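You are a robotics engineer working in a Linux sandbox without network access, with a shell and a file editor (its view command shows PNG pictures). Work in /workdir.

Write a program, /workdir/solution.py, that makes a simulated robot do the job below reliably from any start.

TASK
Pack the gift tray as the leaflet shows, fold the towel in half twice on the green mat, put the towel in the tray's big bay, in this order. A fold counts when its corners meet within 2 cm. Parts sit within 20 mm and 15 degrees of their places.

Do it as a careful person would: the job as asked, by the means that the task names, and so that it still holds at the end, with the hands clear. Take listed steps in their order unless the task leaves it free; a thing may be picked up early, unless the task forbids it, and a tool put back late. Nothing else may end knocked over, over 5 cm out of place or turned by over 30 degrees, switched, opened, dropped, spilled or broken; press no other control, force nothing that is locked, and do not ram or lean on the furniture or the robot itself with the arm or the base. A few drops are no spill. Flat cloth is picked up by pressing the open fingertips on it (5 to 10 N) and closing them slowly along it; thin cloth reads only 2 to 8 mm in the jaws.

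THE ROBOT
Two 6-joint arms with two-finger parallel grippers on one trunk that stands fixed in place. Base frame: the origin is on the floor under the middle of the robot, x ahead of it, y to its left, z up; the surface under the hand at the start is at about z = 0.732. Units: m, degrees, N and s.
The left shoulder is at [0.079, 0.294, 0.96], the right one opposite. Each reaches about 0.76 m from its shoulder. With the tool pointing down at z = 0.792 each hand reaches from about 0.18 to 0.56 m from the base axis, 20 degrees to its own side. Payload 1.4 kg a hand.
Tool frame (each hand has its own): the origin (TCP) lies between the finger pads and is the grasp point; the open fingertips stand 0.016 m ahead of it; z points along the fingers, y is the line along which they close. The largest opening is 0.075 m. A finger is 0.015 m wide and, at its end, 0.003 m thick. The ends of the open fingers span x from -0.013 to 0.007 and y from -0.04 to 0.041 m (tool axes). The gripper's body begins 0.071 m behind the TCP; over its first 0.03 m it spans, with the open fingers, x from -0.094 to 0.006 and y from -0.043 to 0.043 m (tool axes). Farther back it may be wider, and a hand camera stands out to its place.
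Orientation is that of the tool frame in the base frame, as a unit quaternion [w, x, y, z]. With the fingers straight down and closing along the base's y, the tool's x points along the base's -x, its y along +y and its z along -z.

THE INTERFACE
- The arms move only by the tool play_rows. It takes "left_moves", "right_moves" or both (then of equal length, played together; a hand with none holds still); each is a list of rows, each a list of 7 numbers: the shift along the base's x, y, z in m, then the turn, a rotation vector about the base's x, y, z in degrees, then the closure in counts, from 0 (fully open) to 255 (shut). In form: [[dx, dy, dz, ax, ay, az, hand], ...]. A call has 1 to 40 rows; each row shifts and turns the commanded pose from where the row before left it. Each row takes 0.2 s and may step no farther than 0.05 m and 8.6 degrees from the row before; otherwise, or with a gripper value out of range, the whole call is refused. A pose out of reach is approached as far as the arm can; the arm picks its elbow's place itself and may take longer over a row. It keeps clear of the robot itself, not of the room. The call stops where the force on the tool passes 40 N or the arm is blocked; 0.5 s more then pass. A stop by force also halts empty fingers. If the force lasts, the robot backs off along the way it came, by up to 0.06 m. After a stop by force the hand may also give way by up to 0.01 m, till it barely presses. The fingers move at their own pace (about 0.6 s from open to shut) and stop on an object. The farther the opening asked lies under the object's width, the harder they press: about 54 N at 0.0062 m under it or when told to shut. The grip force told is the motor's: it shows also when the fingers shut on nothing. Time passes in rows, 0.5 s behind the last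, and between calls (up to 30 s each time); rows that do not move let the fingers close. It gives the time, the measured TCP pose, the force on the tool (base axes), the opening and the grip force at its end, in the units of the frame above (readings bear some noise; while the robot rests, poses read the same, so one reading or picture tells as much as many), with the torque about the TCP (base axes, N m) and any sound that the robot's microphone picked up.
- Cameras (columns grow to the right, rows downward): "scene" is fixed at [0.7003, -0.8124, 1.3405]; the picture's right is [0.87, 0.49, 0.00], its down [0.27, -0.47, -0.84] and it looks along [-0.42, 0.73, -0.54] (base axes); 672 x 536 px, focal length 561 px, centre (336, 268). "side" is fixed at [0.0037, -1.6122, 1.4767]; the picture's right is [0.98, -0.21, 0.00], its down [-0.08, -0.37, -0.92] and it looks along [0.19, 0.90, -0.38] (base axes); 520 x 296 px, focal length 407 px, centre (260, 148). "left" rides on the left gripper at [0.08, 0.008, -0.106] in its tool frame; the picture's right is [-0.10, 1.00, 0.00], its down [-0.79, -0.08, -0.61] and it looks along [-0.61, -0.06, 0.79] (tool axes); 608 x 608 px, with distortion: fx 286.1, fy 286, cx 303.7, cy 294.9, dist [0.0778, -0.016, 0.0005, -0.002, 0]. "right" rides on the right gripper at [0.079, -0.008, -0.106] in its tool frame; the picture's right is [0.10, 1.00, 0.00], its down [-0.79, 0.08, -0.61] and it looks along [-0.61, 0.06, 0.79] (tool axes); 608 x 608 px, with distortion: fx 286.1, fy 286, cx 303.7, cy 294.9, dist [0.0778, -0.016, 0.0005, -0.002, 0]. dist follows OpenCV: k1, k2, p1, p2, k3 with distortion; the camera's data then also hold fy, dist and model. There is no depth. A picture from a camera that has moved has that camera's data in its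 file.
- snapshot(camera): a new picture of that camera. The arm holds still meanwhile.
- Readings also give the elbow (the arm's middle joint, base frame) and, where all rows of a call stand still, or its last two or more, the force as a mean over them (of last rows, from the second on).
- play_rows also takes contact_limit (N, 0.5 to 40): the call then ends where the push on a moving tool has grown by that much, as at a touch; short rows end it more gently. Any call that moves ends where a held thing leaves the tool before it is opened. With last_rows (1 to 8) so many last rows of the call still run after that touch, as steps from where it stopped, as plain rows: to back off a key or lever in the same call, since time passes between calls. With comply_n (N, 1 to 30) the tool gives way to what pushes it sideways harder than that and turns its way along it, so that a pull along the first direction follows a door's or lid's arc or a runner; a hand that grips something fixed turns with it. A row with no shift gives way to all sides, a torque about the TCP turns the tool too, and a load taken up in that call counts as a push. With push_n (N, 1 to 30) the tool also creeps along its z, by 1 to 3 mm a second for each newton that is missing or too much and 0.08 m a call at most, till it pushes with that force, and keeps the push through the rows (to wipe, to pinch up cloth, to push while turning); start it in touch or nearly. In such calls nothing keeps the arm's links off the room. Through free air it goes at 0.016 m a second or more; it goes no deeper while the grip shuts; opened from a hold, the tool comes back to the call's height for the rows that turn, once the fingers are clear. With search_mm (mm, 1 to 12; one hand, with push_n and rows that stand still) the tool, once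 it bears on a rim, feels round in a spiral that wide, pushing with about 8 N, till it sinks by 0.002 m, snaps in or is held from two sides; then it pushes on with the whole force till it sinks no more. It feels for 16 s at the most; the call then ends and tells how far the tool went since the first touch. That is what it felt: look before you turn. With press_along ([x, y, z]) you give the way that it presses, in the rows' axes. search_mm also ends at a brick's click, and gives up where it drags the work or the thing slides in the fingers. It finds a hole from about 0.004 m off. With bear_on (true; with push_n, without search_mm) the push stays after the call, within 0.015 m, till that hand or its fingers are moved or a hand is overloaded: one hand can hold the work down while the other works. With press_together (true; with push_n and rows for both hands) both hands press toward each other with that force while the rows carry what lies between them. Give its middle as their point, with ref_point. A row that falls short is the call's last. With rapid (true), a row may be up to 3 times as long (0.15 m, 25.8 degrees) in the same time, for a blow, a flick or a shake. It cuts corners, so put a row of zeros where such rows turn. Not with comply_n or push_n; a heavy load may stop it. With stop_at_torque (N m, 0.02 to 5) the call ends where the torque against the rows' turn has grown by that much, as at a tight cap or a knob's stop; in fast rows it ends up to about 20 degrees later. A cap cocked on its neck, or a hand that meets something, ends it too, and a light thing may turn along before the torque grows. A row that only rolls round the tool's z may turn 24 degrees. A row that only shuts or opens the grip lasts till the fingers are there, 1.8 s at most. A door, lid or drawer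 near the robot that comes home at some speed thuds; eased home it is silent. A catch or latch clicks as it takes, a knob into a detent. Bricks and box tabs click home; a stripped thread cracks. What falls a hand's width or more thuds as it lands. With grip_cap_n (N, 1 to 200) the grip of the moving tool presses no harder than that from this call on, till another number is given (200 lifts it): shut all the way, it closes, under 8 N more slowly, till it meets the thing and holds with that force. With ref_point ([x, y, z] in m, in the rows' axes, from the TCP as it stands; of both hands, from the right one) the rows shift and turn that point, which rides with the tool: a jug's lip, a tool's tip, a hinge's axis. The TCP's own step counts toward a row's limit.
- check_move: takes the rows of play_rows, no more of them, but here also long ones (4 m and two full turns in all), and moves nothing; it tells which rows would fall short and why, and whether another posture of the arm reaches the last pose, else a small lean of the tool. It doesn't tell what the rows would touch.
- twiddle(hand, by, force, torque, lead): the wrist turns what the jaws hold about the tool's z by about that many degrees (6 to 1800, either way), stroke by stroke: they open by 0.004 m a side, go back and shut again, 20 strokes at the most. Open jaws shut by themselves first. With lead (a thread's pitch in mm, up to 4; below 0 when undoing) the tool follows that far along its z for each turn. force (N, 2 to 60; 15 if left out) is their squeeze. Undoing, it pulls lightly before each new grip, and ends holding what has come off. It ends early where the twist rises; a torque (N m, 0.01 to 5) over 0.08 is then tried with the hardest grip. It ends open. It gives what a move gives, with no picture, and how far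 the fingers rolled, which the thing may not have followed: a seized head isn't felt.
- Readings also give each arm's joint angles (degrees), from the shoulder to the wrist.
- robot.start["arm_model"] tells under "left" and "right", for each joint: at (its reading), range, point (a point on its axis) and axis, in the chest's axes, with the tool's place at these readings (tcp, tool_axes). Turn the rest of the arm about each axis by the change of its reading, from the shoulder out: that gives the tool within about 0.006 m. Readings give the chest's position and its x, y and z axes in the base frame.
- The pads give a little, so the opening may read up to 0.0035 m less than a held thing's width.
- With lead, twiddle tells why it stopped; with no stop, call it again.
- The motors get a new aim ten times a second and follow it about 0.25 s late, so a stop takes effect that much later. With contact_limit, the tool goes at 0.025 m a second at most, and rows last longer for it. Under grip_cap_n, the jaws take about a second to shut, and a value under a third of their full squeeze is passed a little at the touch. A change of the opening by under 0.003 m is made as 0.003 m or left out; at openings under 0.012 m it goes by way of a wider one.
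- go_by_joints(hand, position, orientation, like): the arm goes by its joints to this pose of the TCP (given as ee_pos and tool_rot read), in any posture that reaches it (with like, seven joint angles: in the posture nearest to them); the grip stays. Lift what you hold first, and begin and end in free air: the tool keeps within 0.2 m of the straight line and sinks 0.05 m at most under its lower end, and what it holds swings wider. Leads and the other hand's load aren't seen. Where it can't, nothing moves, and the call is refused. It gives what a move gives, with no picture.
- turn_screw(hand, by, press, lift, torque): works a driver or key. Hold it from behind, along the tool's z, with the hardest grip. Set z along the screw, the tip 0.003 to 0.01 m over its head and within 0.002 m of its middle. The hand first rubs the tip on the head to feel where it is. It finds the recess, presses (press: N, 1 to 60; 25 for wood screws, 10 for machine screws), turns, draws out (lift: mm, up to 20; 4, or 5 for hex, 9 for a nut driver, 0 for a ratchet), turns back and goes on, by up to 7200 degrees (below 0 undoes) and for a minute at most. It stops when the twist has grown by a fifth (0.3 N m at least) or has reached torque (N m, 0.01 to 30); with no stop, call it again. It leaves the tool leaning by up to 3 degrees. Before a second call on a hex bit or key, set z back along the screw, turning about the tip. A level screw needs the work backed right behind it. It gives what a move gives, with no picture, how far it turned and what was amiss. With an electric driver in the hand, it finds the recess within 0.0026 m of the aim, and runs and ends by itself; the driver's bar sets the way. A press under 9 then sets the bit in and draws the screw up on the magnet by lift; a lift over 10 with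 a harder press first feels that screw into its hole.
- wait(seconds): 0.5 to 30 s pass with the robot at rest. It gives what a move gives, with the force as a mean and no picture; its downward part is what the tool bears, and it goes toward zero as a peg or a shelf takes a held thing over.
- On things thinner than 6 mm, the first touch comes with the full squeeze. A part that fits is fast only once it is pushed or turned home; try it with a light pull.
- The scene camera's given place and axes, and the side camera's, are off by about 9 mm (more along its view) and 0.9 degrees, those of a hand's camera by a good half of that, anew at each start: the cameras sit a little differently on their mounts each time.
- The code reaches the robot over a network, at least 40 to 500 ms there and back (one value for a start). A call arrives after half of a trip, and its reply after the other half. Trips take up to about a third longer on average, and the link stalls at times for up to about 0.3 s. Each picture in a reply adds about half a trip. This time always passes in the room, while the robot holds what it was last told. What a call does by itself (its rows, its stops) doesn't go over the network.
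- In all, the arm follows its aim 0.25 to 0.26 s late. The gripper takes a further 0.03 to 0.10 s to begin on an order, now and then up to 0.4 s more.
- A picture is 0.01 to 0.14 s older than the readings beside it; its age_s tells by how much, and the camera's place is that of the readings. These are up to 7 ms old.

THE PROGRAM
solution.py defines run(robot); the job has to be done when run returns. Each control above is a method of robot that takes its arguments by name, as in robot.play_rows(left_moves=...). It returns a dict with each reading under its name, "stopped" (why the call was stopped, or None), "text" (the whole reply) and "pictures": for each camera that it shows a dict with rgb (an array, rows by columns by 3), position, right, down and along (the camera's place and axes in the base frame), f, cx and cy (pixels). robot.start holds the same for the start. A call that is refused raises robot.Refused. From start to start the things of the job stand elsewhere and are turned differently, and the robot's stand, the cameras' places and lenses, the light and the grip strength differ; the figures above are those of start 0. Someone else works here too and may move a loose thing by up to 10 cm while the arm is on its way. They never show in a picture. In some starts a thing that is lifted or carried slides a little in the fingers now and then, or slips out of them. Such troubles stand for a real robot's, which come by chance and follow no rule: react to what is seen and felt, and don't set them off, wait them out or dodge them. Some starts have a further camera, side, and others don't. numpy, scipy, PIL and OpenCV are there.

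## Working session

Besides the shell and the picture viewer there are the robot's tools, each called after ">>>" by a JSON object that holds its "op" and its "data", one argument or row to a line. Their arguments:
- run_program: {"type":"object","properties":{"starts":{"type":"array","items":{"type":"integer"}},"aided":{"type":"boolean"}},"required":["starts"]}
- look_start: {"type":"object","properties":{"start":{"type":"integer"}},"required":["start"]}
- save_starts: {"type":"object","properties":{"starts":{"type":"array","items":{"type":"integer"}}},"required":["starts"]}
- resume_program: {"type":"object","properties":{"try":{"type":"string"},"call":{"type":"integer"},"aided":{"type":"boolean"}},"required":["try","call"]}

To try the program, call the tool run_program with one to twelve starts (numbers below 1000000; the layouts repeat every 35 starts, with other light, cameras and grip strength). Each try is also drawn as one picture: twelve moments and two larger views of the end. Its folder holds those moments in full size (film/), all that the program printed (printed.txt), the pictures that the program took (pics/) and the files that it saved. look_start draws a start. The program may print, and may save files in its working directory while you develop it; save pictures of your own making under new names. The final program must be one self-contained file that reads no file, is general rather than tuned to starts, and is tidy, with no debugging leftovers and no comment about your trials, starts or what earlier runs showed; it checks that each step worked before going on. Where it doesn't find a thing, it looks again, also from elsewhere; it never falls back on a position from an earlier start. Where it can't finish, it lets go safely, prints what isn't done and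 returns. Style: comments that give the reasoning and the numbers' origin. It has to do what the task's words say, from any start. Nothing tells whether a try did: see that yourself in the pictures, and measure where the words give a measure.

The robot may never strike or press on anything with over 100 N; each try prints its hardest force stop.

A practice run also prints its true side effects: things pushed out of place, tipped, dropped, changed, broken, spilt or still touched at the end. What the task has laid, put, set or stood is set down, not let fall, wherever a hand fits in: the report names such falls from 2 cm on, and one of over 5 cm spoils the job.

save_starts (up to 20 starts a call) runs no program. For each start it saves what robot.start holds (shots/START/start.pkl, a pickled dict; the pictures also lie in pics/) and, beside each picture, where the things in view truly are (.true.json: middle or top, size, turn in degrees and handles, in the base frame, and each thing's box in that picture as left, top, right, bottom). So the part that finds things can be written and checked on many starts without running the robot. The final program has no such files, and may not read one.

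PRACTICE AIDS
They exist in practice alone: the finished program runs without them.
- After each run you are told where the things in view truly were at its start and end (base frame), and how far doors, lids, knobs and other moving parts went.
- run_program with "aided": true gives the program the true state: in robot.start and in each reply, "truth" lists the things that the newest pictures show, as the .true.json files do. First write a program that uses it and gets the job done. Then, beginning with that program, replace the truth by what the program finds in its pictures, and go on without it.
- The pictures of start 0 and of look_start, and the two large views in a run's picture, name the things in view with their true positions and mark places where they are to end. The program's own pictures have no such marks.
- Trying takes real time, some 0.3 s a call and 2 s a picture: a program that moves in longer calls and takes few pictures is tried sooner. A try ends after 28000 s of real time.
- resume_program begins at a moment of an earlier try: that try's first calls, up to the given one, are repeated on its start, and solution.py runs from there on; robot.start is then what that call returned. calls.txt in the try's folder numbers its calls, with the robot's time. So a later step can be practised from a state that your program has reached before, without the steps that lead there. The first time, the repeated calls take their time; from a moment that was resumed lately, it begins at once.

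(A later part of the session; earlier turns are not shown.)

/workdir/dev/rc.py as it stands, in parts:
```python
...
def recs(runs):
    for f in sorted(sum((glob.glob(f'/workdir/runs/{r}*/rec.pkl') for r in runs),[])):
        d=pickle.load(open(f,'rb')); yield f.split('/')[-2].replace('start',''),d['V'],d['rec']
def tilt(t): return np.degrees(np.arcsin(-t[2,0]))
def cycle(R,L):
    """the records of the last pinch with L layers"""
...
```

View /workdir/runs/052_start7069/film.png

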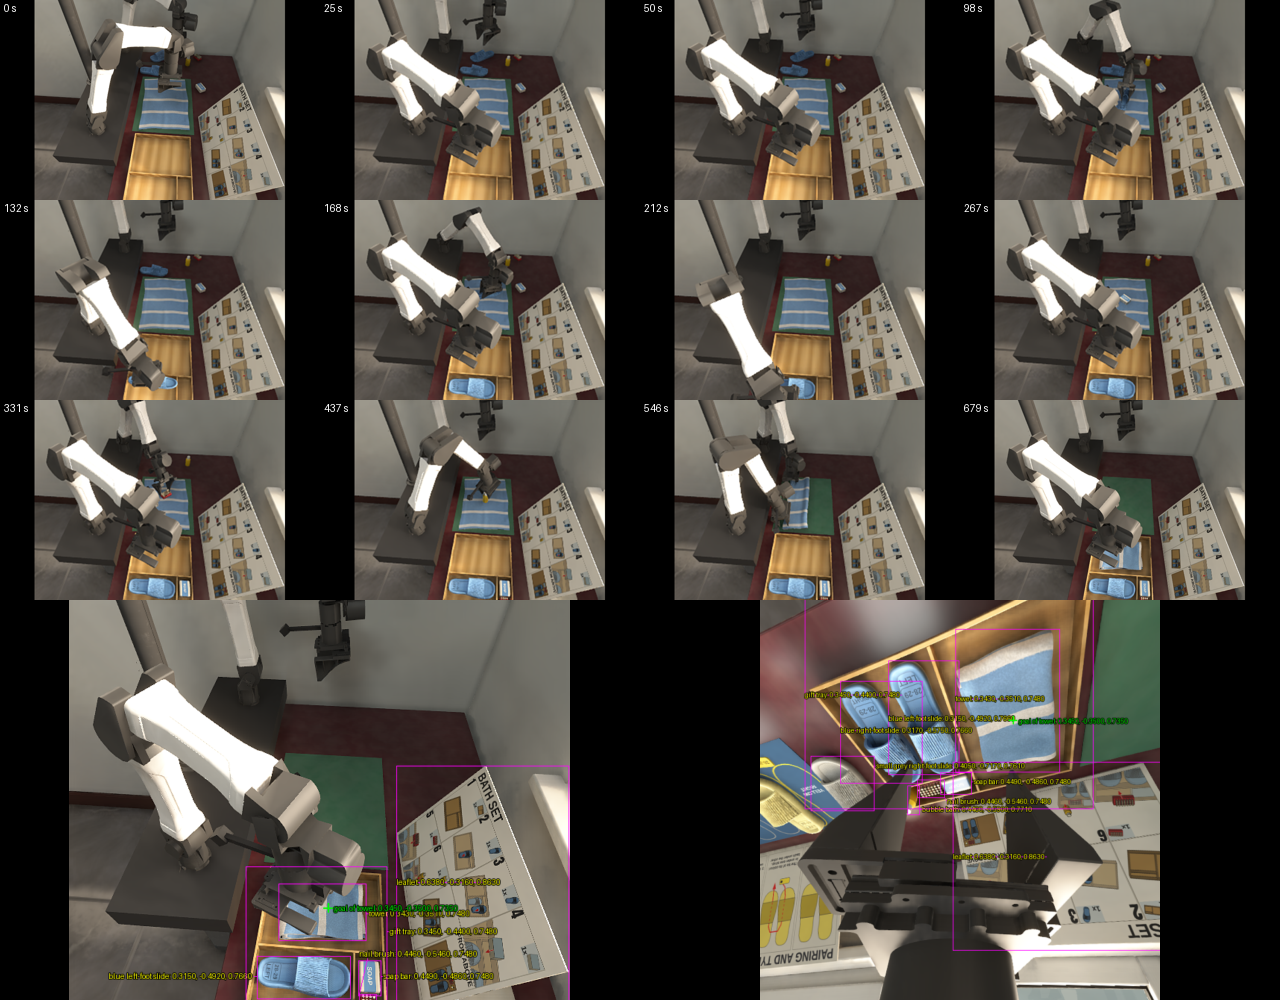

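```bash
cd /workdir; cat src/k_towel.py
```

```text
# ---------------------------------------------------------------------------------------------
# The towel
# ---------------------------------------------------------------------------------------------

LAYER, LOOSE_LAYER = 0.0033, 0.006       # one layer of the towel, pressed and lying loose
OUTSIDE = 0.008          # the outer fingertip lands on the mat this far beyond the edge it pinches
LIFT = 0.020             # a pinched edge is first lifted this far
PRESS = {"push_n": 7, "press_along": [0, 0, -1]}      # in the middle of the range that picks up flat cloth
# By the number of layers: how far from the corner the edge is pinched; the opening it takes to
# gather all the layers; the least that the jaws read when they hold them; how far beyond the
# fingertips the edge comes to lie; whether the inner fingertip stays put while the jaws shut; and
# the steps of letting go, each an opening and a rise, which leave the flap lying flat.
Bite = collections.namedtuple("Bite", "inset opening least flap pinned release")
BITES = {1: Bite(0.030, 0.032, 0.0015, 0.008, False, [(0.044, 0.07)]),
         2: Bite(0.040, 0.046, 0.0052, 0.026, True, [(0.015, 0.008), (0.031, 0.012), (0.057, 0.05)]),
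         4: Bite(0.040, 0.074, 0.0098, 0.060, False, [(OPEN, 0.07)])}
# Of a single layer the jaws gather now more, now less, and what they hold unrolls as they open.
# These are the flaps, measured for this towel at each hand's corner, that go with those lengths.
GATHERED = (0.006, 0.012, 0.017, 0.026)
FLAPS = {"left": (0.008, 0.011, 0.025, 0.029), "right": (0.002, 0.002, 0.005, 0.013)}
Hold = collections.namedtuple("Hold", "inset track")      # the track: where the fingertips have been
# The towel's edges, by the way they face in its own axes. Two of them add up to a corner.
FAR, NEAR, LEFT, RIGHT = np.array([(1, 0), (-1, 0), (0, 1), (0, -1)])
CORNERS = list(itertools.product((-1, 1), repeat=2))
HOP_STEPS = 24
BAY_MIDDLE, BAY_HALF = np.array([0.0, 0.090]), np.array([0.130, 0.090])      # the big bay, in the tray's axes


def patch(origin, first, second, cells, spacing):
    """Points on a grid that reaches so many cells to both sides of its origin, along two directions."""
    u, v = np.mgrid[-cells[0]:cells[0] + 1, -cells[1]:cells[1] + 1] * spacing
    return origin + u[..., None] * first + v[..., None] * second


def fingertips(tool):
    return carry(tool, (0, 0, FINGERTIP_Z))


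def tilt_of(tool):
    return math.degrees(math.asin(-tool[2, 0]))


def steepest_first(views, point):
    """The views that look down on a point within 53 degrees of the vertical."""
    slopes = [(-unit(point - view.camera[:3, 3])[2], view) for view in views]
    return [view for slope, view in sorted(slopes, key=lambda pair: -pair[0]) if slope > 0.6]


def hop(start, end, height):
    """Tool poses that take a pinched edge over: low, so that the layer below is not dragged along."""
    length = np.linalg.norm((end - start)[:2, 3])
    return [shifted(blend(start, end, share), min(height, 1.2 * share * length, (1 - share) * length) * UP)
            for share in np.linspace(0, 1, HOP_STEPS + 1)[1:]]


class Towel:
    """The towel on the mat: a rectangle with its x away from the robot, of one or more layers."""

    def __init__(self, scene):
        self.scene, self.arms = scene, scene.arms
        self.layers, self.half = 1, TOWEL_HALF
        self.frame, self.space, self.views, self.corners = None, None, [], {}

    def direction(self, facing):
        return self.frame[:3, :2] @ facing

    def corner(self, outward, along):
        return self.corners[tuple(outward + along)]

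    # ---- Seeing it

    def covers(self, view, points):
        """1 at points of the mat that a view shows under the towel, -1 at bare ones, 0 at hidden ones.

        Glare on the table is as white as the stripes, so off the mat only blue counts.
        """
        on_mat = (np.abs(carry(inverse(self.arms.calibration.mat), points)[..., :2]) < MAT_HALF - 0.002).all(-1)
        cloth, blue = (np.float32(view.clear * (2.0 * mask - 1))
                       for mask in (~(view.green | view.table | view.wood), view.blue))
        # A point is under the towel only if the towel is seen above it at all heights of the pile.
        levels = [view.project(points + height * UP) for height in (0.001, self.layers * LOOSE_LAYER - 0.001)]
        return np.min([np.where(on_mat, sample(cloth, pixels), sample(blue, pixels)) for pixels in levels], axis=0)

    def find_corner(self, views, guess, which):
        """The corner within 4 cm of a guess; None if no view shows one.

        A square of cloth with a bare border on two sides scores 1, a straight edge only 0.75.
        """
        points = patch(guess, *(self.frame[:3, :2] * which).T, (54, 54), 0.001)
        u, v = np.mgrid[-14:15, -14:15]
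        inside, border = np.maximum(u, v) < 0, (np.maximum(u, v) > 0) & (np.maximum(u, v) < 7)
        for view in steepest_first(views, guess):
            covered = self.covers(view, points)
            scores = sum(cv2.filter2D(np.float32(sign * covered > 0.5), -1, part / part.sum() / 2)
                         for sign, part in ((1, inside), (-1, border)))[14:-14, 14:-14]
            if scores.max() > 0.86:
                return points[14:-14, 14:-14][scores > scores.max() - 0.005].mean(0)
        return None

    def find_edge(self, views, point, outward):
        """Where the towel ends on a line through a point, within 2 cm of it; None if no view shows it."""
        points = patch(point, self.direction(outward), np.cross(UP, self.direction(outward)), (48, 24), 0.0005)
        for view in steepest_first(views, point):
            covered = self.covers(view, points).mean(1)
            k = covered.cumsum().argmax()
            if 8 <= k < len(covered) - 9 and covered[k - 8:k].mean() > 0.3 and covered[k + 1:k + 9].mean() < -0.3:
                return points[k:k + 2].mean((0, 1))
        return None

    def measure(self):
        """Look at the towel from above, find its rectangle, and then each of the corners."""
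        self.space, self.views = self.scene.space(), []

        def look_at(spot, distance):
            self.views += filter(None, [self.scene.look_at(spot, distance, steep=True)])

        for side in (LEFT, RIGHT):
            look_at(carry(self.frame, np.r_[0.6 * side * self.half, 0]), 0.28)
        points = np.dstack([TABLE_GRID.points, np.full(TABLE_GRID.shape, MAT_Z)])
        covered = sum((self.covers(view, points) for view in self.views), np.zeros(TABLE_GRID.shape))
        covered[(np.abs(TABLE_GRID.local(self.arms.calibration.mat)) > MAT_HALF + 0.005).any(-1)] = -0.5
        x, y, yaw = find_rectangle(covered, self.half, yaw_of(self.frame) + np.arange(-30, 31, 2))
        self.frame = flat_pose(x, y, MAT_Z, yaw)
        beyond = (np.abs(TABLE_GRID.local(self.frame)) - self.half).max(-1)
        missing, astray = np.sum(covered[beyond < -0.012] < -0.5), np.sum(covered[beyond > 0.02] > 0.5)
        if max(missing, astray) > 0.03 * np.sum(beyond < 0):
            raise Trouble("the towel does not lie on the mat as it should")
        for which in CORNERS:
            guess = carry(self.frame, np.r_[which * self.half, 0])
            if self.find_corner(self.views, guess, which) is None:
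                look_at(guess, 0.2)
            self.corners[which] = guess
            self.update_corner(self.views, which)

    def edge_point(self, outward, along):
        """The point of the edge that faces `outward` that is a bite's inset from the edge `along`."""
        point = self.corner(outward, along) - BITES[self.layers].inset * self.direction(along)
        found = self.find_edge(self.views, point, outward)
        return point if found is None else found

    def update_corner(self, views, which):
        """Where layers lie askew, their corner is taken to be where their outermost edges cross."""
        found = self.find_corner(views, self.corners[tuple(which)], which)
        corner = self.corners[tuple(which)] if found is None else found
        for outward, along in itertools.permutations(np.diag(which)):
            point = corner - 0.02 * self.direction(along)
            edge = self.find_edge(views, point, outward)
            corner = corner if edge is None else corner + edge - point
        self.corners[tuple(which)] = corner

    # ---- Holding it

    def usable(self, hand, tool, opening):
        """Whether the arm can come down to this pose at the cloth."""
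        path = self.arms.reach(hand, [shifted(tool, height * UP) for height in (0.0, 0.008, 0.05)], room=3.0)
        return path is not None and all(
            self.arms.headroom(hand, joints, self.space, margin, width) > 0
            for joints, margin, width in zip(path[1:], (0.004, TRAVEL_MARGIN), (opening, OPEN)))

    def pinch_pose(self, hand, outward, along, skews):
        """The pose in which a hand pinches an edge, facing along it, and its skew.

        The hand is banked so that one fingertip is on the mat and the other on the cloth. It is
        tilted, and turned outwards by a skew, as far as the arm needs to reach.
        """
        opening, side = BITES[self.layers].opening, outward[1] * along[0] - outward[0] * along[1]
        point = self.edge_point(outward, along) + (0.001 + self.layers * LAYER / 2) * UP
        bank = math.degrees(math.asin(self.layers * LAYER / opening))
        for skew, tilt in sorted(itertools.product(skews, range(-24, 45, 4)), key=lambda a: a[0] + 1.2 * abs(a[1] - 8)):
            closing = rot_z(-side * skew) @ self.direction(outward)
            tool = tip_pose(point + (OUTSIDE - opening / 2) * closing,
                            math.degrees(math.atan2(closing[1], closing[0])) + 90 * side, tilt, side * bank)
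            # To press, the arm aims 2 cm deeper, but it will not aim its camera into its own platform.
            x, _, z = carry(tool, GRIPPER_POINTS).T
            if np.all((x > 0.153) | (z > 0.87)) and self.usable(hand, tool, opening):
                return tool, skew
        raise Trouble(f"the {hand} hand cannot reach the towel's edge")

    def gather(self, hands, outward, **options):
        """Shut the jaws step by step; tells why it stopped.

        For a pinned bite the hand follows its outer finger, so that the inner one does not draw the
        upper layer along. The steps are 4 mm, but 6 under 12 mm, where a small one may be left out.
        """
        arms, bite, poses = self.arms, BITES[self.layers], {}
        steps = np.r_[np.arange(max(arms.opening[hand] for hand in hands) - 0.004, 0.011, -0.004), 0.006, 0, 0]
        steps = np.repeat(steps, 1 + bite.pinned)      # the hand follows a row after each step
        for hand in hands:
            way = arms.tool(hand)[:3, 1] * np.sign(arms.tool(hand)[:3, 1] @ self.direction(outward))
            changes = np.minimum(np.maximum(steps[:-1], bite.least) - arms.opening[hand], 0)
            poses[hand] = [pose(bite.pinned * change / 2 * way) for change in np.r_[0, 0, changes]]
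        return arms.send(poses, dict.fromkeys(hands, steps), **options)

    def pinch(self, outward, corners, tools):
        """Gather an edge between the fingertips and lift it a little.

        Returns how each hand holds it, or None if one does not.
        """
        arms, bite, hands = self.arms, BITES[self.layers], list(tools)
        for hand in HANDS:
            if hand != hands[0]:
                arms.travel(hand, PARKED[hand], self.space)
        for hand, along in corners.items():
            arms.travel(hand, arms.reach(hand, [shifted(tools[hand], 0.05 * UP)])[0], self.space)
            planned, view = self.edge_point(outward, along), self.scene.look(hand)
            seen = self.find_edge([view], planned, outward)
            if seen is not None and np.linalg.norm(seen - planned) > 0.012:
                return None
        arms.grip(hands, bite.opening, rows=2)
        for height in (0.008, 0.008, 0.0):
            arms.move({hand: [shifted(tool, height * UP)] for hand, tool in tools.items()}, pace=0.3)
        arms.grip(hands, bite.opening, rows=5, **PRESS)
        insets = {hand: (self.corner(outward, along) - fingertips(arms.tool(hand))) @ self.direction(along)
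                  for hand, along in corners.items()}
        if self.gather(hands, outward):      # the press stays while the jaws shut, unless a stop ends it
            self.gather(hands, outward, **PRESS)
        track = {hand: [fingertips(arms.tool(hand))] for hand in hands}
        for _ in range(2):      # the first stroke may do no more than take back the press
            arms.move({hand: [shifted(arms.tool(hand), (tools[hand][2, 3] + LIFT - arms.tool(hand)[2, 3]) * UP)]
                       for hand in hands}, pace=0.3)
            for hand in hands:
                track[hand].append(fingertips(arms.tool(hand)))
        if not self.holds(hands):
            self.let_go(tools)
            return None
        return {hand: Hold(insets[hand], track[hand]) for hand in hands}

    def holds(self, hands):
        least = BITES[self.layers].least
        return all(self.arms.opening[hand] > least and self.arms.squeeze[hand] > HOLDING for hand in hands)

    def let_go(self, tools):
        """Lay the pinched cloth down at these poses, open the jaws slowly and rise from it."""
        arms, missed = self.arms, dict.fromkeys(tools, 0.0)
        for _ in range(2):
            arms.move({hand: [tool] for hand, tool in tools.items()}, pace=0.3)
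            for hand, tool in tools.items():
                missed[hand] = missed[hand] + arms.calibration.joints_for(hand, tool) - arms.joints[hand]
        # Two hands pull against each other through the cloth, harder with each stroke that falls
        # short: these two and the one that brought them here. That is taken back, or they would
        # spring apart as they open and drag the edge along.
        if len(tools) > 1:
            arms.follow({hand: [arms.joints[hand] - 3 / 2 * missed[hand]] for hand in tools}, pace=0.3)
        for opening, height in BITES[self.layers].release:
            arms.grip(list(tools), opening, rows=4)
            for hand in tools:
                arms.rise(hand, height)

    def left_behind(self, view, outward, along):
        """Whether a view shows cloth still lying at a corner that should have been lifted."""
        inward = -self.direction(outward), -self.direction(along)
        points = patch(self.corner(outward, along) + 0.012 * sum(inward), *inward, (8, 8), 0.001)
        return self.covers(view, points).mean() > 0.6

    # ---- Folding it

    def landing_point(self, outward, along, inset, flap):
        """Where the fingertips have to go for the corner they hold to meet the opposite one."""
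        offset = self.direction(flap * outward - inset * along)
        return self.corner(-outward, along) + offset + (0.007 + self.layers * LAYER) * UP

    def flap(self, hand, outward, along, hold):
        """How far beyond the fingertips a held edge will come to lie.

        The pinch draws a single layer taut, so what is missing between the opposite edge and the
        fingertips has been gathered.
        """
        if self.layers > 1:
            return BITES[self.layers].flap
        taut = np.max((hold.track - self.corner(-outward, along)) @ self.direction(outward))
        return np.interp(2 * np.abs(outward) @ self.half - taut, GATHERED, FLAPS[hand])

    def landing_pose(self, hand, outward, along, start, skew, height):
        """The pose in which a hand lays the edge it has pinched on the opposite one.

        Turned over, the cloth has its skew mirrored. The hand leans so that the edge falls outwards.
        """
        side, across = outward[1] * along[0] - outward[0] * along[1], self.direction(outward)
        point = self.landing_point(outward, along, BITES[self.layers].inset, BITES[self.layers].flap)
        heading = math.degrees(math.atan2(across[1], across[0]))
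        options = itertools.product(range(-10, 50, 5), range(-40, 25, 5), range(-24, 45, 4))
        for turn, bank, tilt in sorted(options, key=lambda a: 1.5 * abs(a[0] - skew) + abs(a[1] - 15) + abs(a[2] - 8)):
            tool = tip_pose(point, heading + side * (90 + turn), tilt, -side * bank)
            if self.usable(hand, tool, 0.03) and self.arms.reach(hand, hop(start, tool, height), -1.0) is not None:
                return tool
        raise Trouble(f"the {hand} hand cannot lay the towel's edge down")

    def way_to_the_left(self):
        """How far the towel has to be drawn to the left for the second fold, with its crease still on the mat.

        The right end should be 3 cm inside the mat, since a fingertip that lands beside the mat catches
        on its rim, and within 0.43 m of the left shoulder, since farther out that hand cannot lean.
        """
        end = self.corner(RIGHT, NEAR)
        ahead, aside, _ = ARM_BASE["left"] - end
        end_y, crease_y = carry(inverse(self.arms.calibration.mat), [end, self.frame[:3, 3]])[:, 1]
        needed = max(0.03 - MAT_HALF[1] - end_y, aside - math.sqrt(max(0.43 ** 2 - ahead ** 2, 0.0)))
        return min(needed, MAT_HALF[1] - 0.03 - crease_y)

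    def lies_well(self):
        """Whether the towel lies where the edge that is to be folded onto is easy to work at.

        The robot's platform lets the hands lean over the near edge only from x = 0.25 m on. That edge
        also needs room on the mat: drawn to the left by a corner, it comes nearer by a quarter of the way.
        """
        if self.layers > 1:
            return self.way_to_the_left() <= 0
        room = MAT_HALF[0] + carry(inverse(self.arms.calibration.mat), self.corner(RIGHT, NEAR))[0]
        return min(corner[0] for corner in self.corners.values()) > 0.245 and room > 0.02 + self.way_to_the_left() / 4

    def draw(self, starts):
        """Pull the pinched towel along the mat till it lies well, as far as the hands can go.

        The pull is straight away from the towel's middle, so that it does not turn. The hands may
        lean away from the robot or the leaflet on the way. Returns the poses for laying the edge back.
        """
        def step_on(hand, tool):
            leans = sorted(itertools.product(range(-10, 11, 2), range(-6, 7, 2), [0]), key=np.linalg.norm)
            turned = (rotation(lean) @ tool[:3, :3] for lean in leans)
            options = (pose(fingertips(tool) + step - FINGERTIP_Z * axes[:, 2], axes) for axes in turned)
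            return next((option for option in options if self.usable(hand, option, 0.03)), None)

        runs = {hand: [shifted(start, (fingertips(self.arms.tool(hand)) - fingertips(start)) * (1, 1, 0))]
                for hand, start in starts.items()}
        step = 0.01 * unit((np.mean([fingertips(run[0]) for run in runs.values()], 0) - self.frame[:3, 3]) * (1, 1, 0))
        while not self.lies_well():
            tools = {hand: step_on(hand, run[-1]) for hand, run in runs.items()}
            if any(tool is None for tool in tools.values()):
                break
            starts, runs = tools, {hand: runs[hand] + [tool] for hand, tool in tools.items()}
            self.frame = shifted(self.frame, step)
            self.corners = {which: corner + step for which, corner in self.corners.items()}
        if min(map(len, runs.values())) > 1:
            self.arms.move({hand: [shifted(tool, LIFT * UP) for tool in run] for hand, run in runs.items()}, pace=0.2)
        return starts

    def try_to_fold(self, outward, corners, skews, height, bias):
        """One attempt at a fold. If the cloth is not held, it is laid back; tells whether it is over."""
        arms, starts, skew = self.arms, {}, {}
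        for hand, along in corners.items():
            starts[hand], skew[hand] = self.pinch_pose(hand, outward, along, skews)
        holds = self.pinch(outward, corners, starts)
        if holds is None:
            return False
        starts = self.draw(starts)
        for hand, hold in holds.items():
            hold.track.append(fingertips(arms.tool(hand)))
        ends = {hand: self.landing_pose(hand, outward, along, starts[hand], skew[hand], height)
                for hand, along in corners.items()}
        paths = {hand: hop(arms.tool(hand), ends[hand], height) for hand in corners}
        last = round(0.075 / self.half[abs(outward[1])] / 2 * HOP_STEPS)      # the steps of the last 75 mm
        arms.move({hand: path[:-last] for hand, path in paths.items()}, pace=0.4)
        # The lower layer slides on the mat as it is pinched and lifted, so see where it is now.
        shifts, lost = {}, not self.holds(corners)
        for hand, along in corners.items():
            view = self.scene.look(hand)
            self.update_corner([view], along - outward)
            lost |= self.left_behind(view, outward, along)
            flap = self.flap(hand, outward, along, holds[hand])
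            landing = self.landing_point(outward, along, holds[hand].inset, flap)
            shifts[hand] = (landing + self.direction(bias(hand, starts[hand])) - fingertips(ends[hand])) * (1, 1, 0)
        if lost:
            arms.move({hand: hop(arms.tool(hand), starts[hand], 0.02) for hand in corners}, pace=0.4)
            self.let_go(starts)
            return False
        shares = np.linspace(0.4, 1, last)
        for hand, shift in shifts.items():
            paths[hand] = [shifted(tool, share * shift) for tool, share in zip(paths[hand][-last:], shares)]
        arms.move(paths, pace=0.3)
        self.let_go({hand: path[-1] for hand, path in paths.items()})
        return True

    def fold(self, outward, corners, skews, height, bias):
        """Take the edge that faces `outward` over to the opposite one; each hand holds one corner."""
        for _ in range(5):
            if self.try_to_fold(outward, corners, skews, height, bias):
                break
            self.measure()
        else:
            raise Trouble("the towel could not be held")
        self.frame = shifted(self.frame, -self.direction(outward * self.half / 2))
        self.layers, self.half = 2 * self.layers, self.half * (1 - np.abs(outward) / 2)
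        self.measure()

    def fold_first(self):
        """The far edge onto the near one, with both hands.

        The upper layer is laid a little to the right, as the second fold will push its left edge out
        by 16 mm on the inside of the bend. A tilted hand holds the cloth nearer its corner than its
        fingertips tell, by 0.1 mm a degree. The hands part by about 5 mm to take up slack.
        """
        def bias(hand, start):
            return (0.011 if hand == "right" else 0.004 + 0.0001 * tilt_of(start)) * RIGHT

        self.frame = self.arms.calibration.mat
        self.measure()
        self.fold(FAR, {"right": RIGHT, "left": LEFT}, range(0, 50, 5), 0.055, bias)

    def fold_second(self):
        """The left end onto the right one, held near its loose corners."""
        self.fold(LEFT, {"left": NEAR}, [0], 0.08, lambda *_: 0.005 * (RIGHT + NEAR))

    # ---- Putting it in the tray

    def hanging_pose(self, point, heading, pinched, lean=0):
        """The pose in which the right hand holds the towel at this point, as near to this lean as it can.

        The hand keeps the tilt it pinched with, less 3 degrees: any other would shear the layers.
        """
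        options = itertools.product(range(-40, 45, 4), range(-45, 46, 5))
        for change, bank in sorted(options, key=lambda a: 2 * abs(a[0]) + abs(a[1] - lean)):
            tool = tip_pose(point, heading, tilt_of(pinched) - 3 + change, bank)
            joints = self.arms.reach("right", [tool], room=4.0)
            if joints is not None and self.arms.headroom("right", joints[0], self.space, 0.004, 0.012) > 0:
                return tool
        raise Trouble("the right hand cannot carry the towel to the tray")

    def try_to_lift(self, tool):
        """Pinch the end with the four corners and peel it up; tells whether the towel hangs from the hand."""
        arms, spot = self.arms, self.edge_point(RIGHT, NEAR) + self.direction(0.09 * LEFT)
        peeled, hanging = (self.hanging_pose(spot + height * UP, yaw_of(self.frame), tool) for height in (0.075, 0.205))
        if self.pinch(RIGHT, {"right": NEAR}, {"right": tool}) is None:
            return False
        arms.move({"right": [peeled]}, pace=0.4)
        if self.left_behind(self.scene.look("right"), RIGHT, NEAR) or not self.holds(["right"]):
            self.let_go({"right": tool})
            return False
        arms.move({"right": [hanging]}, pace=0.5)
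        return True

    def stow(self):
        """Lay the hanging towel along the big bay, its crease first, so that the corners stay together."""
        arms, tray, bite = self.arms, self.arms.calibration.tray, BITES[self.layers]
        for _ in range(4):
            pinched, _ = self.pinch_pose("right", RIGHT, NEAR, [0])
            if self.try_to_lift(pinched):
                break
            self.measure()
        else:
            raise Trouble("the folded towel could not be held")
        # The towel hangs with its middle under the jaws, and ends with its middle in that of the bay.
        x, y = self.half[1] - bite.flap - 0.003, BAY_MIDDLE[1] - self.half[0] + bite.inset
        way = [(x - 0.125, BAY_MIDDLE[1], 0.2, 0), (x - 0.125, BAY_MIDDLE[1], 0.145, 0), (x, y, 0.028, 12)]
        over, touching, laid = (self.hanging_pose(carry(tray, point), yaw_of(tray) + 90, pinched, lean)
                                for *point, lean in way)
        arms.follow({"right": joint_line(arms.joints["right"], arms.reach("right", [over])[0])}, pace=0.5)
        arms.move({"right": pose_line(over, touching, laid)[1:]}, pace=0.3)
        self.let_go({"right": laid})
        self.check_stowed()

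    def check_stowed(self):
        """The folded towel has to hide its own area of the bay's floor, and nothing of the rim."""
        tray = self.arms.calibration.tray
        view = self.scene.look_at(carry(tray, np.r_[BAY_MIDDLE, 0]), 0.28, steep=True) or self.scene.look("right")
        cells = patch(np.r_[BAY_MIDDLE, TRAY_TOP_Z - TRAY_FLOOR_Z], *np.eye(3)[:2], (53, 37), 0.0025)
        beyond = (np.abs(cells[..., :2] - BAY_MIDDLE) - BAY_HALF).max(-1)
        pale = view.shares[..., 2] - view.shares[..., 0] > -0.03      # blue or white, unlike wood
        on_rim, inside = (sample(np.float32(mask), view.project(carry(tray, cells - drop * UP)))
                          for mask, drop in ((view.blue, 0.0), (pale, 0.014)))
        share = inside[beyond < 0].mean() * BAY_HALF.prod() / self.half.prod()
        if on_rim[beyond > 0].mean() > 0.1 or not 0.85 < share < 1.3:
            raise Trouble("the towel does not lie folded in the big bay")
```

```bash
cd /workdir/dev; cat t_d2.py; cat e22.py; cat e17.py | head -60; python3 t_d2.py 050 | cut -c1-220 | head -50
```

```text
from rc import *
rows=[]
for name,V,R in recs(sys.argv[1:]):
    a,b,c=cycle(R,1),cycle(R,2),cycle(R,4)
    if not(a and b and c) or a['after']['truth'] is None: continue
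    A,B,C=(x['after']['truth']*1e3 for x in(a,b,c)); drawn=[r for r in R if r['kind']=='drawn' and r['layers']==1]
    dr=(drawn[-1]['frame'][0,3]-a['measured']['frame'][0,3])*1e3 if drawn else 0
    row=np.r_[dr,tilt(a['pinched']['planned']['left']),tilt(a['pinched']['planned']['right']),(A[1]-A[0])[:2],(A[2]-A[3])[:2],(B[1:]-B[0])[:,:2].ravel(),(C[1:]-C[0])[:,:2].ravel()]
    rows.append(row); print(name.ljust(9),' '.join('%4d'%v+(' |' if k in(2,6,12) else '') for k,v in enumerate(row.round())))
A=np.array(rows)
for n,m in(('drawn',A[:,0]>5),('not',A[:,0]<=5)):
    for f in(np.mean,np.std): print(n.ljust(9),' '.join('%4.0f'%v+(' |' if k in(2,6,12) else '') for k,v in enumerate(f(A[m],0))))
# whole job with structured records (after e17.py)
import resource
SC=[]
spy(Scene,'__init__',lambda s,a,r,t:SC.append(s))
def rss(): return resource.getrusage(resource.RUSAGE_SELF).ru_maxrss//1024
spy(Towel,'draw',lambda T,a,r,t:r is a[0] or (out('DRAWN',T.layers,[(mm(T.arms,fingertips(a[0][h]))[:2],mm(T.arms,fingertips(r[h]))[:2]) for h in r]),rec('drawn',T,list(r),snap=True)))
def experiment(tap,arms):
    choose(); out('VARIANT',VAR)
    try: real_run(tap)
    except Exception: out(traceback.format_exc()); print(traceback.format_exc()[-300:])
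    out('RSS',rss()); tap.snapshot('scene'); sc=SC[0]; txt=[]
    for p in sc.parts:
        F,t=part_truth(tap,sc.arms,p)
        if F is not None: F=inverse(sc.arms.calibration.tray)@F; txt+=[p.name,((F[:2,3]-p.place)*1e3).round(),round(yaw_of(F))]
    out('PARTS',*txt); return sc.arms
# towel only, with structured records
import random,os
R=random.Random(os.urandom(8)); REC=[]
def local(arms,F): return inverse(arms.calibration.mat)@F
def rec(kind,T,hands=(),snap=False,**k):
    arms=T.arms; tap=arms.robot
    if snap:
        for h in hands: T.scene.look(h)
    t=tap.T.get('towel'); c=None if t is None else carry(inverse(arms.calibration.mat)@gauge(arms,tap.T),np.array(t.get('own_corners') or t['corners']))
    REC.append(dict(kind=kind,n=tap.n,layers=T.layers,truth=c,frame=local(arms,T.frame),seen={w:carry(inverse(arms.calibration.mat),p) for w,p in T.corners.items()},
        tool={h:local(arms,arms.tool(h)) for h in hands},w={h:arms.opening[h] for h in hands},G={h:arms.squeeze[h] for h in hands},F={h:arms.force[h] for h in hands},J={h:arms.joints[h] for h in hands},mat=arms.calibration.mat,tray=arms.calibration.tray,**k))
    pickle.dump(dict(rec=REC,V=VAR),open('rec.pkl','wb'))
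TW=[]; VAR={}
spy(Towel,'__init__',lambda T,a,r,t:TW.append(T))
spy(Towel,'measure',lambda T,a,r,t:rec('measured',T))
spy(Towel,'pinch',lambda T,a,r,t:rec('pinched',T,list(a[2]),snap=bool(r),ok=r and {h:(p.inset,carry(inverse(T.arms.calibration.mat),max(p.track,key=lambda q:q[0]))) for h,p in r.items()},planned={h:local(T.arms,p) for h,p in a[2].items()}))
spy(Towel,'let_go',lambda T,a,r,t:rec('left',T,list(a[0]),planned={h:local(T.arms,p) for h,p in a[0].items()}))
spy(Towel,'stow',lambda T,a,r,t:rec('stowed',T))
_send=Arms.send
def _s(s,poses,openings,**o):
    hs=list(poses); last=openings[hs[0]][-1]; T=TW and TW[-1].frame is not None and TW[-1]
    shut=T and last==0 and s.opening[hs[0]]>.025; opens=T and last>0 and s.asked_opening[hs[0]]==0
    if shut: rec('pressed',T,hs)
    if opens: rec('landed',T,hs,snap=True)
    r=_send(s,poses,openings,**o)
    if shut: rec('shut',T,hs,stopped=r)
    if opens: rec('opened',T,hs)
    return r
Arms.send=_s
def _f1(T,a,r,t): L=tcorners(T.arms.robot,T.arms); out('F1',(L[1]-L[0])[:2].round(),(L[2]-L[3])[:2].round())
def _f2(T,a,r,t): L=tcorners(T.arms.robot,T.arms); out('F2',(L[1:]-L[0])[:,:2].round().astype(int).tolist(),flat_spread(L))
def _st(T,a,r,t): L=tcorners(T.arms.robot,T.arms); out('FS',(L[1:]-L[0])[:,:2].round().astype(int).tolist(),flat_spread(L))
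spy(Towel,'fold_first',_f1); spy(Towel,'fold_second',_f2); spy(Towel,'stow',_st)
def choose(): pass
def experiment(tap,arms):
    choose(); out('VARIANT',VAR); sc=Scene(arms); sc.explore(); T=Towel(sc); checkpoint(tap,T)
    T.fold_first(); T.fold_second(); T.stow(); withdraw(sc)
050_2120    29   28   28 |   -3   -1  -12  -15 |   -3   -1    0   -9   10   -4 |    9    0   13    2    7    4
050_3501    40   12    8 |    1   -3    3   -9 |    1   -3    0   -8   -2   -4 |    7    4   10    4    5   -2
050_3504    39   24    8 |   -5   -4   -4  -12 |   -4   -2    0   -3    2    2 |    7   -4    4    2   -3   -3
050_3513    29   28   28 |   -5    3    2   -9 |   -4    2   -1   -3   -6    2 |    6   -2   10   -2    1  -11
050_3518    40   32   32 |   -1   -3    5  -10 |    0   -2    3   -5   -2   -1 |    8    1    4    7   -3   -2
050_3519    20   40   44 |    1   -3    7  -10 |    1   -3    8  -10   -2   -1 |    8    2   10    9    4   -2
050_3521    20   44   44 |    5   -8    7  -15 |    4   -7    6   -7   -2  -12 |   11    5    7    6    7   -2
050_3532    10    8   32 |   -1    0   -3  -12 |   -1   -1    0   -5    2   -2 |    8    2   11    1    5   -2
drawn       29   27   28 |   -1   -2    1  -12 |   -1   -2    2   -6   -0   -3 |    8    1    9    4    3   -2
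drawn       10   12   13 |    3    3    6    2 |    3    2    3    2    4    4 |    1    3    3    3    4    4
not        nan  nan  nan |  nan  nan  nan  nan |  nan  nan  nan  nan  nan  nan |  nan  nan  nan  nan  nan  nan
not        nan  nan  nan |  nan  nan  nan  nan |  nan  nan  nan  nan  nan  nan |  nan  nan  nan  nan  nan  nan
numpy/_core/fromnumeric.py:3860: RuntimeWarning: Mean of empty slice.
  return _methods._mean(a, axis=axis, dtype=dtype,
numpy/_core/_methods.py:136: RuntimeWarning: invalid value encountered in divide
  ret = um.true_divide(
numpy/_core/_methods.py:222: RuntimeWarning: Degrees of freedom <= 0 for slice
  ret = _var(a, axis=axis, dtype=dtype, out=out, ddof=ddof,
numpy/_core/_methods.py:180: RuntimeWarning: invalid value encountered in divide
  arrmean = um.true_divide(arrmean, div, out=arrmean,
numpy/_core/_methods.py:211: RuntimeWarning: invalid value encountered in divide
  ret = um.true_divide(
```

```bash
cd /workdir/dev; cat rc.py; cat > t_z.py <<'E'
from rc import *
import glob,os
runs=sorted({os.path.basename(os.path.dirname(f))[:3] for f in glob.glob('/workdir/runs/*/rec.pkl')})
print(runs)
for name,V,R in recs(sys.argv[1:]):
    a,b,c=cycle(R,1),cycle(R,2),cycle(R,4)
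    if not(a and b and c) or a['after']['truth'] is None: continue
    A,B,C=(x['after']['truth']*1e3 for x in(a,b,c))
    f=lambda v:' '.join('%4.0f'%x for x in v)
    print(name.ljust(9),'F2 z',f(B[1:,2]-B[0,2]),'xy',f((B[3]-B[0])[:2]),'d %4.1f'%np.linalg.norm(B[3]-B[0]),'| FS z',f(C[1:,2]-C[0,2]),'xy',f((C[3]-C[0])[:2]),'d %4.1f'%np.linalg.norm(C[3]-C[0]), 'tilt',f([tilt(c['pinched']['planned']['right'])]))
E
python3 t_z.py 044 045 046 048 050 2>&1 | cut -c1-200 | tail -45
```

```text
from ld import *
import glob,sys
def recs(runs):
    for f in sorted(sum((glob.glob(f'/workdir/runs/{r}*/rec.pkl') for r in runs),[])):
        d=pickle.load(open(f,'rb')); yield f.split('/')[-2].replace('start',''),d['V'],d['rec']
def tilt(t): return np.degrees(np.arcsin(-t[2,0]))
def cycle(R,L):
    """the records of the last pinch with L layers"""
    ks=[k for k,r in enumerate(R) if r['layers']==L and r['kind']=='pinched' and r['ok']]
    if not ks: return None
    k=ks[-1]; o={'pinched':R[k],'tries':sum(r['layers']==L and r['kind']=='pinched' for r in R)}
    for r in R[:k]:
        if r['kind'] in('measured','pressed','shut') and r['layers']==L: o[r['kind']]=r
    for r in R[k+1:]:
        if r['kind'] in('landed','opened','left') and r['layers']==L: o.setdefault(r['kind'],r)
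        if r['kind'] in('measured','stowed'): o['after']=r; break
    return o if 'after' in o else None
def fmt(r): return ' '.join(v if isinstance(v,str) else '%s %.1f'%(k,v) if k=='w' else '%s %.0f'%(k,v) for k,v in r.items())
def stats(rows,key):
    K=[k for k,v in rows[0].items() if not isinstance(v,str)]; A=np.array([[r[k] for k in K] for r in rows],float)
    with np.errstate(all='ignore'): print('  N',len(A),*['%s %.1f±%.1f(%.1f)'%(k,A[:,i].mean(),A[:,i].std(),np.corrcoef(A[:,i],A[:,K.index(key)])[0,1]) for i,k in enumerate(K) if A[:,i].std()>0])
def tip(r,h): return fingertips(r['tool'][h])*1e3
def f1(runs):
    rows=[]
    for n,V,R in recs(runs):
        c=cycle(R,1)
        if not c: continue
        ini,pin,lan,fin=(c[k]['truth']*1e3 for k in('measured','pinched','landed','after'))
        for b,t,h in zip((0,3),(1,2),('right','left')):
            P,S,A,B=(tip(c[k],h) for k in('pressed','shut','landed','left')); e=np.interp(P[1],ini[[1,2],1],ini[[1,2],0]); o=c['pressed']['w'][h]*1e3
            rows.append(dict(run=n,h=h[0],o=o,tries=c['tries'],stop=bool(c['shut']['stopped']),tilt=tilt(c['pressed']['tool'][h]),bite=e-P[0]+o/2,pz=P[2],Fz=c['pressed']['F'][h][2],cx=S[0]-P[0],w=c['landed']['w'][h]*1e3,G=c['landed']['G'][h],
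               inj=(262-1e3*(c['pinched']['ok'][h][1][0]-c['landed']['seen'][(-1,1 if h=='left' else -1)][0])) if isinstance(c['pinched']['ok'][h],tuple) else 0,seen=c['landed']['seen'][(-1,1 if h=='left' else -1)][0]*1e3-pin[b,0],slide=pin[b,0]-ini[b,0],slide2=lan[b,0]-pin[b,0],slide3=fin[b,0]-lan[b,0],land=A[0]-lan[b,0],z=A[2],flap=A[0]-fin[t,0],res=fin[t,0]-fin[b,0],resy=fin[t,1]-fin[b,1],cz=fin[t,2]))
    return rows
def f2(runs):
    rows=[]; h='left'
    for n,V,R in recs(runs):
        c=cycle(R,2)
        if not c: continue
        ini,pin,lan,fin=(c[k]['truth']*1e3 for k in('measured','pinched','landed','after')); P,S,A=(tip(c[k],h) for k in('pressed','shut','landed')); o=c['pressed']['w'][h]*1e3; tl=c['landed']['tool'][h]
        rows.append(dict(run=n,V=str(V),tries=c['tries'],tilt=tilt(c['pressed']['tool'][h]),ltilt=tilt(tl),lbank=np.degrees(np.arcsin(tl[2,1]*np.sign(tl[1,1]))),bite=ini[3,1]-P[1]+o/2,cy=S[1]-P[1],w=c['landed']['w'][h]*1e3,
           slide=pin[0,1]-ini[0,1],slide2=lan[0,1]-pin[0,1],slide3=fin[0,1]-lan[0,1],land=A[1]-lan[0,1],z=A[2],flap3=A[1]-fin[3,1],flap2=A[1]-fin[2,1],f1y=ini[2,1]-ini[3,1],y1=fin[1,1]-fin[0,1],y2=fin[2,1]-fin[0,1],y3=fin[3,1]-fin[0,1],
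           dx2=(fin[2,0]-A[0])-(ini[2,0]-P[0]),dx3=(fin[3,0]-A[0])-(ini[3,0]-P[0]),x1=fin[1,0]-fin[0,0],x2=fin[2,0]-fin[0,0],x3=fin[3,0]-fin[0,0],z3=fin[3,2],S=spread(fin)))
    return rows
def spread(L): return max(np.linalg.norm((a-b)[:2]) for a in L for b in L)
def f3(runs):
    rows=[]; h='right'
    for n,V,R in recs(runs):
        c=cycle(R,4)
        if not c: continue
        ini,fin=(c[k]['truth']*1e3 for k in('measured','after')); P,S,A=(tip(c[k],h) for k in('pressed','shut','landed')); o=c['pressed']['w'][h]*1e3
        a=(ini-ini[0])[:,:2]@[[0,1],[-1,0]]; d=(fin-fin[0])[:,:2]; e=d-a
        rows.append(dict(run=n,o=o,tries=c['tries'],stop=bool(c['shut']['stopped']),bite=P[1]-ini[0,1]+o/2,cy=S[1]-P[1],w=c['landed']['w'][h]*1e3,flap=fin[0,0]-A[0],du1=e[1,0],du2=e[2,0],du3=e[3,0],dv1=e[1,1],dv2=e[2,1],dv3=e[3,1],u1=d[1,0],u2=d[2,0],u3=d[3,0],v1=d[1,1],v2=d[2,1],v3=d[3,1],z3=fin[3,2],S0=spread(ini),S=spread(fin)))
    return rows
if __name__=='__main__':
    runs=sys.argv[2:]
    if '1' in sys.argv[1]:
        rows=f1(runs)
        for h in 'rl':
            for r in sorted((r for r in rows if r['h']==h),key=lambda r:(round(r['o']/2),r['flap'])): print(fmt(r))
            stats([r for r in rows if r['h']==h],'flap')
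    for k,f,key in(('2',f2,'flap3'),('3',f3,'du1')):
        if k in sys.argv[1]:
            rows=f(runs); [print(fmt(r)) for r in rows]; stats(rows,key)
['035', '036', '037', '038', '039', '040', '041', '042', '043', '044', '045', '046', '050']
044_10    F2 z    5   11   22 xy   -5   -2 d 22.6 | FS z    1   11   17 xy    3   -5 d 18.0 tilt   -0
044_12    F2 z    6   12   19 xy   -3   -3 d 19.5 | FS z    4   10   16 xy    5   -2 d 16.9 tilt    8
044_13    F2 z    8   12   24 xy   12    1 d 26.9 | FS z    5   13   20 xy   -5   12 d 23.9 tilt    8
044_24    F2 z    6   12   20 xy   -8    1 d 21.6 | FS z    4   11   16 xy   -5  -14 d 21.8 tilt    8
044_25    F2 z    9   14   21 xy   15   -2 d 25.9 | FS z    6   11   19 xy    1   18 d 26.2 tilt    8
044_26    F2 z    6   12   22 xy   -4   -2 d 22.4 | FS z    4   10   17 xy    3   -1 d 17.3 tilt    8
044_39    F2 z    7   12   22 xy    9   -1 d 23.8 | FS z    5   10   17 xy    2   11 d 20.3 tilt    4
044_9     F2 z    6   11   25 xy    4   -1 d 25.3 | FS z    5   11   19 xy    1    5 d 19.7 tilt    4
045_44    F2 z    6   12   22 xy    0    2 d 22.1 | FS z    5   11   19 xy    3    1 d 19.3 tilt    8
045_48    F2 z    8   13   21 xy    1   -1 d 21.0 | FS z    6   12   19 xy   -1    1 d 19.1 tilt    8
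045_49    F2 z    6   12   19 xy   -3    0 d 19.2 | FS z    5   11   19 xy   -1   -1 d 19.1 tilt    8
045_53    F2 z    6   12   20 xy    8   -3 d 21.7 | FS z    3   10   18 xy    4   11 d 21.5 tilt    8
045_54    F2 z    7   13   21 xy   -2    1 d 21.1 | FS z    4   10   19 xy    5    0 d 19.6 tilt    8
045_55    F2 z    6   13   19 xy   -4    6 d 20.3 | FS z    5   12   17 xy   -6   -5 d 18.7 tilt    8
045_56    F2 z    7   13   20 xy    7    7 d 22.3 | FS z    5   10   17 xy    2    7 d 18.5 tilt    8
045_60    F2 z    7   12   20 xy   -3    3 d 20.4 | FS z    4   11   17 xy   -2   -1 d 17.1 tilt    8
045_61    F2 z    6   12   21 xy   -5   -2 d 21.7 | FS z    3   10   17 xy    0   -5 d 17.7 tilt    8
045_74    F2 z    6   11   22 xy    7    0 d 23.1 | FS z    5   11   17 xy    1    5 d 17.7 tilt    8
046_57    F2 z    6   12   19 xy   -5   -2 d 19.7 | FS z    5   10   17 xy    4   -7 d 18.8 tilt    8
046_58    F2 z    6   12   19 xy   -1   -5 d 19.7 | FS z    4   11   18 xy    0    3 d 18.2 tilt    8
046_62    F2 z    6   12   22 xy   -4   -2 d 22.4 | FS z    4   10   17 xy    5   -1 d 17.7 tilt    8
046_63    F2 z    6   12   21 xy   -2   -1 d 21.1 | FS z    5   10   20 xy    3    0 d 20.2 tilt    8
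046_65    F2 z    6   12   21 xy   -3   -1 d 21.2 | FS z    4    9   18 xy    6   -4 d 19.4 tilt    8
046_69    F2 z    5   11   21 xy   -8    1 d 22.5 | FS z    5   10   17 xy    0  -11 d 20.2 tilt   -0
046_70    F2 z    6   12   19 xy   -1    8 d 20.6 | FS z    6   11   18 xy   -3   -3 d 18.5 tilt    8
046_73    F2 z    6   12   21 xy    7   -3 d 22.3 | FS z    5   12   19 xy    1    3 d 19.3 tilt    8
046_78    F2 z    6   15   20 xy   -1    7 d 21.2 | FS z    7   12   17 xy  -10   -6 d 20.6 tilt    4
046_81    F2 z    6   14   24 xy   -3    2 d 24.3 | FS z    3   13   18 xy    2    1 d 18.1 tilt   -0
050_2120  F2 z    6   12   24 xy   10   -4 d 26.3 | FS z    4   10   16 xy    7    4 d 17.9 tilt    8
050_3501  F2 z    6   12   22 xy   -2   -4 d 22.4 | FS z    4   10   20 xy    5   -2 d 20.7 tilt    8
050_3504  F2 z    6   12   22 xy    2    2 d 22.2 | FS z    6   11   20 xy   -3   -3 d 20.4 tilt    8
050_3513  F2 z    6   12   20 xy   -6    2 d 21.0 | FS z    5   10   18 xy    1  -11 d 21.1 tilt    8
050_3518  F2 z    6   12   19 xy   -2   -1 d 19.1 | FS z    5   11   17 xy   -3   -2 d 17.4 tilt    8
050_3519  F2 z    7   14   23 xy   -2   -1 d 23.1 | FS z    5   11   20 xy    4   -2 d 20.5 tilt    8
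050_3521  F2 z    5   11   21 xy   -2  -12 d 24.3 | FS z    4   11   17 xy    7   -2 d 18.5 tilt    8
050_3532  F2 z    6   13   21 xy    2   -2 d 21.2 | FS z    4    9   17 xy    5   -2 d 17.8 tilt    8
```

```bash
cd /workdir; for d in runs/05[12]_start*; do echo "$(basename $d) pics $(ls $d/pics/*.png | wc -l) $(ls $d/pics/*.png | sed 's/.*_\([a-z]\).*/\1/' | tr -d '\n' | sed 's/\(l\+\|r\+\|s\+\)/\1 /g' | awk '{for(i=1;i<=NF;i++) printf "%s%d ", substr($i,1,1), length($i)}')"; done; cat > dev/t_all.py <<'E'
import glob, cv2, numpy as np, os, sys
fs=sorted(glob.glob(f'/workdir/runs/{sys.argv[1]}/pics/*.png'))[int(sys.argv[3]):]
S=170; C=11; ims=[]
for f in fs:
    im=cv2.resize(cv2.imread(f)[:440],(S,S*440//608),interpolation=cv2.INTER_AREA); cv2.putText(im,os.path.basename(f)[:5],(2,12),0,0.4,(0,255,255),1); ims.append(im)
while len(ims)%C: ims.append(np.zeros_like(ims[0]))
cv2.imwrite(f'/workdir/pics/{sys.argv[2]}.png',np.vstack([np.hstack(ims[i:i+C]) for i in range(0,len(ims),C)]))
E
python3 dev/t_all.py 052_start7068 a 4; python3 dev/t_all.py 052_start7047 b 4; python3 dev/t_all.py 051_start7008 c 4
```

```text
051_start7000 pics 97 l1 r1 s2 l8 r7 l5 r6 l5 r6 l5 r3 l1 r6 l6 r6 l6 r7 l1 r1 l1 r1 l1 r1 l2 r1 l3 r4 
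051_start7003 pics 91 l1 r1 s2 l8 r7 l5 r6 l6 r6 l5 r6 l5 r6 l5 r7 l2 r1 l1 r1 l7 r3 
051_start7005 pics 95 l1 r1 s2 l8 r7 l5 r6 l5 r6 l5 r6 l7 r6 l6 r7 l2 r1 l1 r1 l1 r1 l2 r1 l4 r3 
051_start7008 pics 107 l1 r1 s2 l8 r7 l5 r6 l9 r6 l5 r5 l1 r5 l1 r6 l5 r6 l5 r7 l1 r1 l1 r1 l1 r1 l2 r1 l3 r4 
051_start7010 pics 92 l1 r1 s2 l8 r7 l6 r6 l5 r6 l5 r6 l5 r6 l5 r7 l1 r1 l1 r1 l1 r1 l2 r1 l3 r4 
051_start7011 pics 96 l1 r1 s2 l8 r7 l5 r11 l5 r6 l6 r6 l5 r6 l5 r7 l1 r2 l1 r1 l2 r1 l4 r3 
051_start7020 pics 96 l1 r1 s2 l8 r7 l5 r6 l5 r6 l5 r6 l9 r6 l5 r7 l1 r2 l1 r1 l1 r1 l2 r1 l3 r4 
051_start7025 pics 99 l1 r1 s2 l8 r7 l5 r6 l6 r6 l5 r6 l5 r6 l5 r7 l1 r2 l1 r1 l2 r2 l1 r1 l1 r1 l2 r1 l4 r3 
052_start7037 pics 98 l1 r1 s2 l8 r7 l7 r6 l5 r6 l5 r6 l5 r6 l5 r7 l1 r1 l1 r1 l2 r1 l1 r1 l1 r1 l2 r1 l3 r4 
052_start7042 pics 97 l1 r1 s2 l8 r7 l5 r6 l5 r6 l9 r1 l1 r6 l5 r6 l5 r7 l1 r1 l1 r1 l1 r1 l2 r1 l4 r3 
052_start7047 pics 113 l1 r1 s2 l8 r7 l11 r6 l6 r6 l5 r4 l1 r6 l11 r7 l5 r7 l2 r1 l3 r1 l1 r1 l7 r3 
052_start7053 pics 94 l1 r1 s2 l8 r7 l8 r6 l5 r6 l5 r6 l5 r6 l5 r7 l1 r3 l1 r1 l2 r1 l4 r3 
052_start7056 pics 98 l1 r1 s2 l8 r7 l7 r6 l5 r6 l9 r6 l5 r6 l5 r7 l1 r2 l1 r1 l1 r1 l2 r1 l4 r3 
052_start7059 pics 94 l1 r1 s2 l8 r7 l5 r2 l1 r7 l5 r6 l5 r6 l5 r6 l5 r7 l2 r1 l1 r1 l7 r3 
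052_start7068 pics 115 l1 r1 s2 l8 r7 l7 r6 l5 r28 l5 r6 l5 r7 l5 r7 l2 r1 l1 r1 l7 r3 
052_start7069 pics 92 l1 r1 s2 l8 r7 l5 r6 l6 r6 l5 r6 l5 r6 l5 r7 l1 r1 l1 r1 l1 r1 l2 r1 l3 r4 
```

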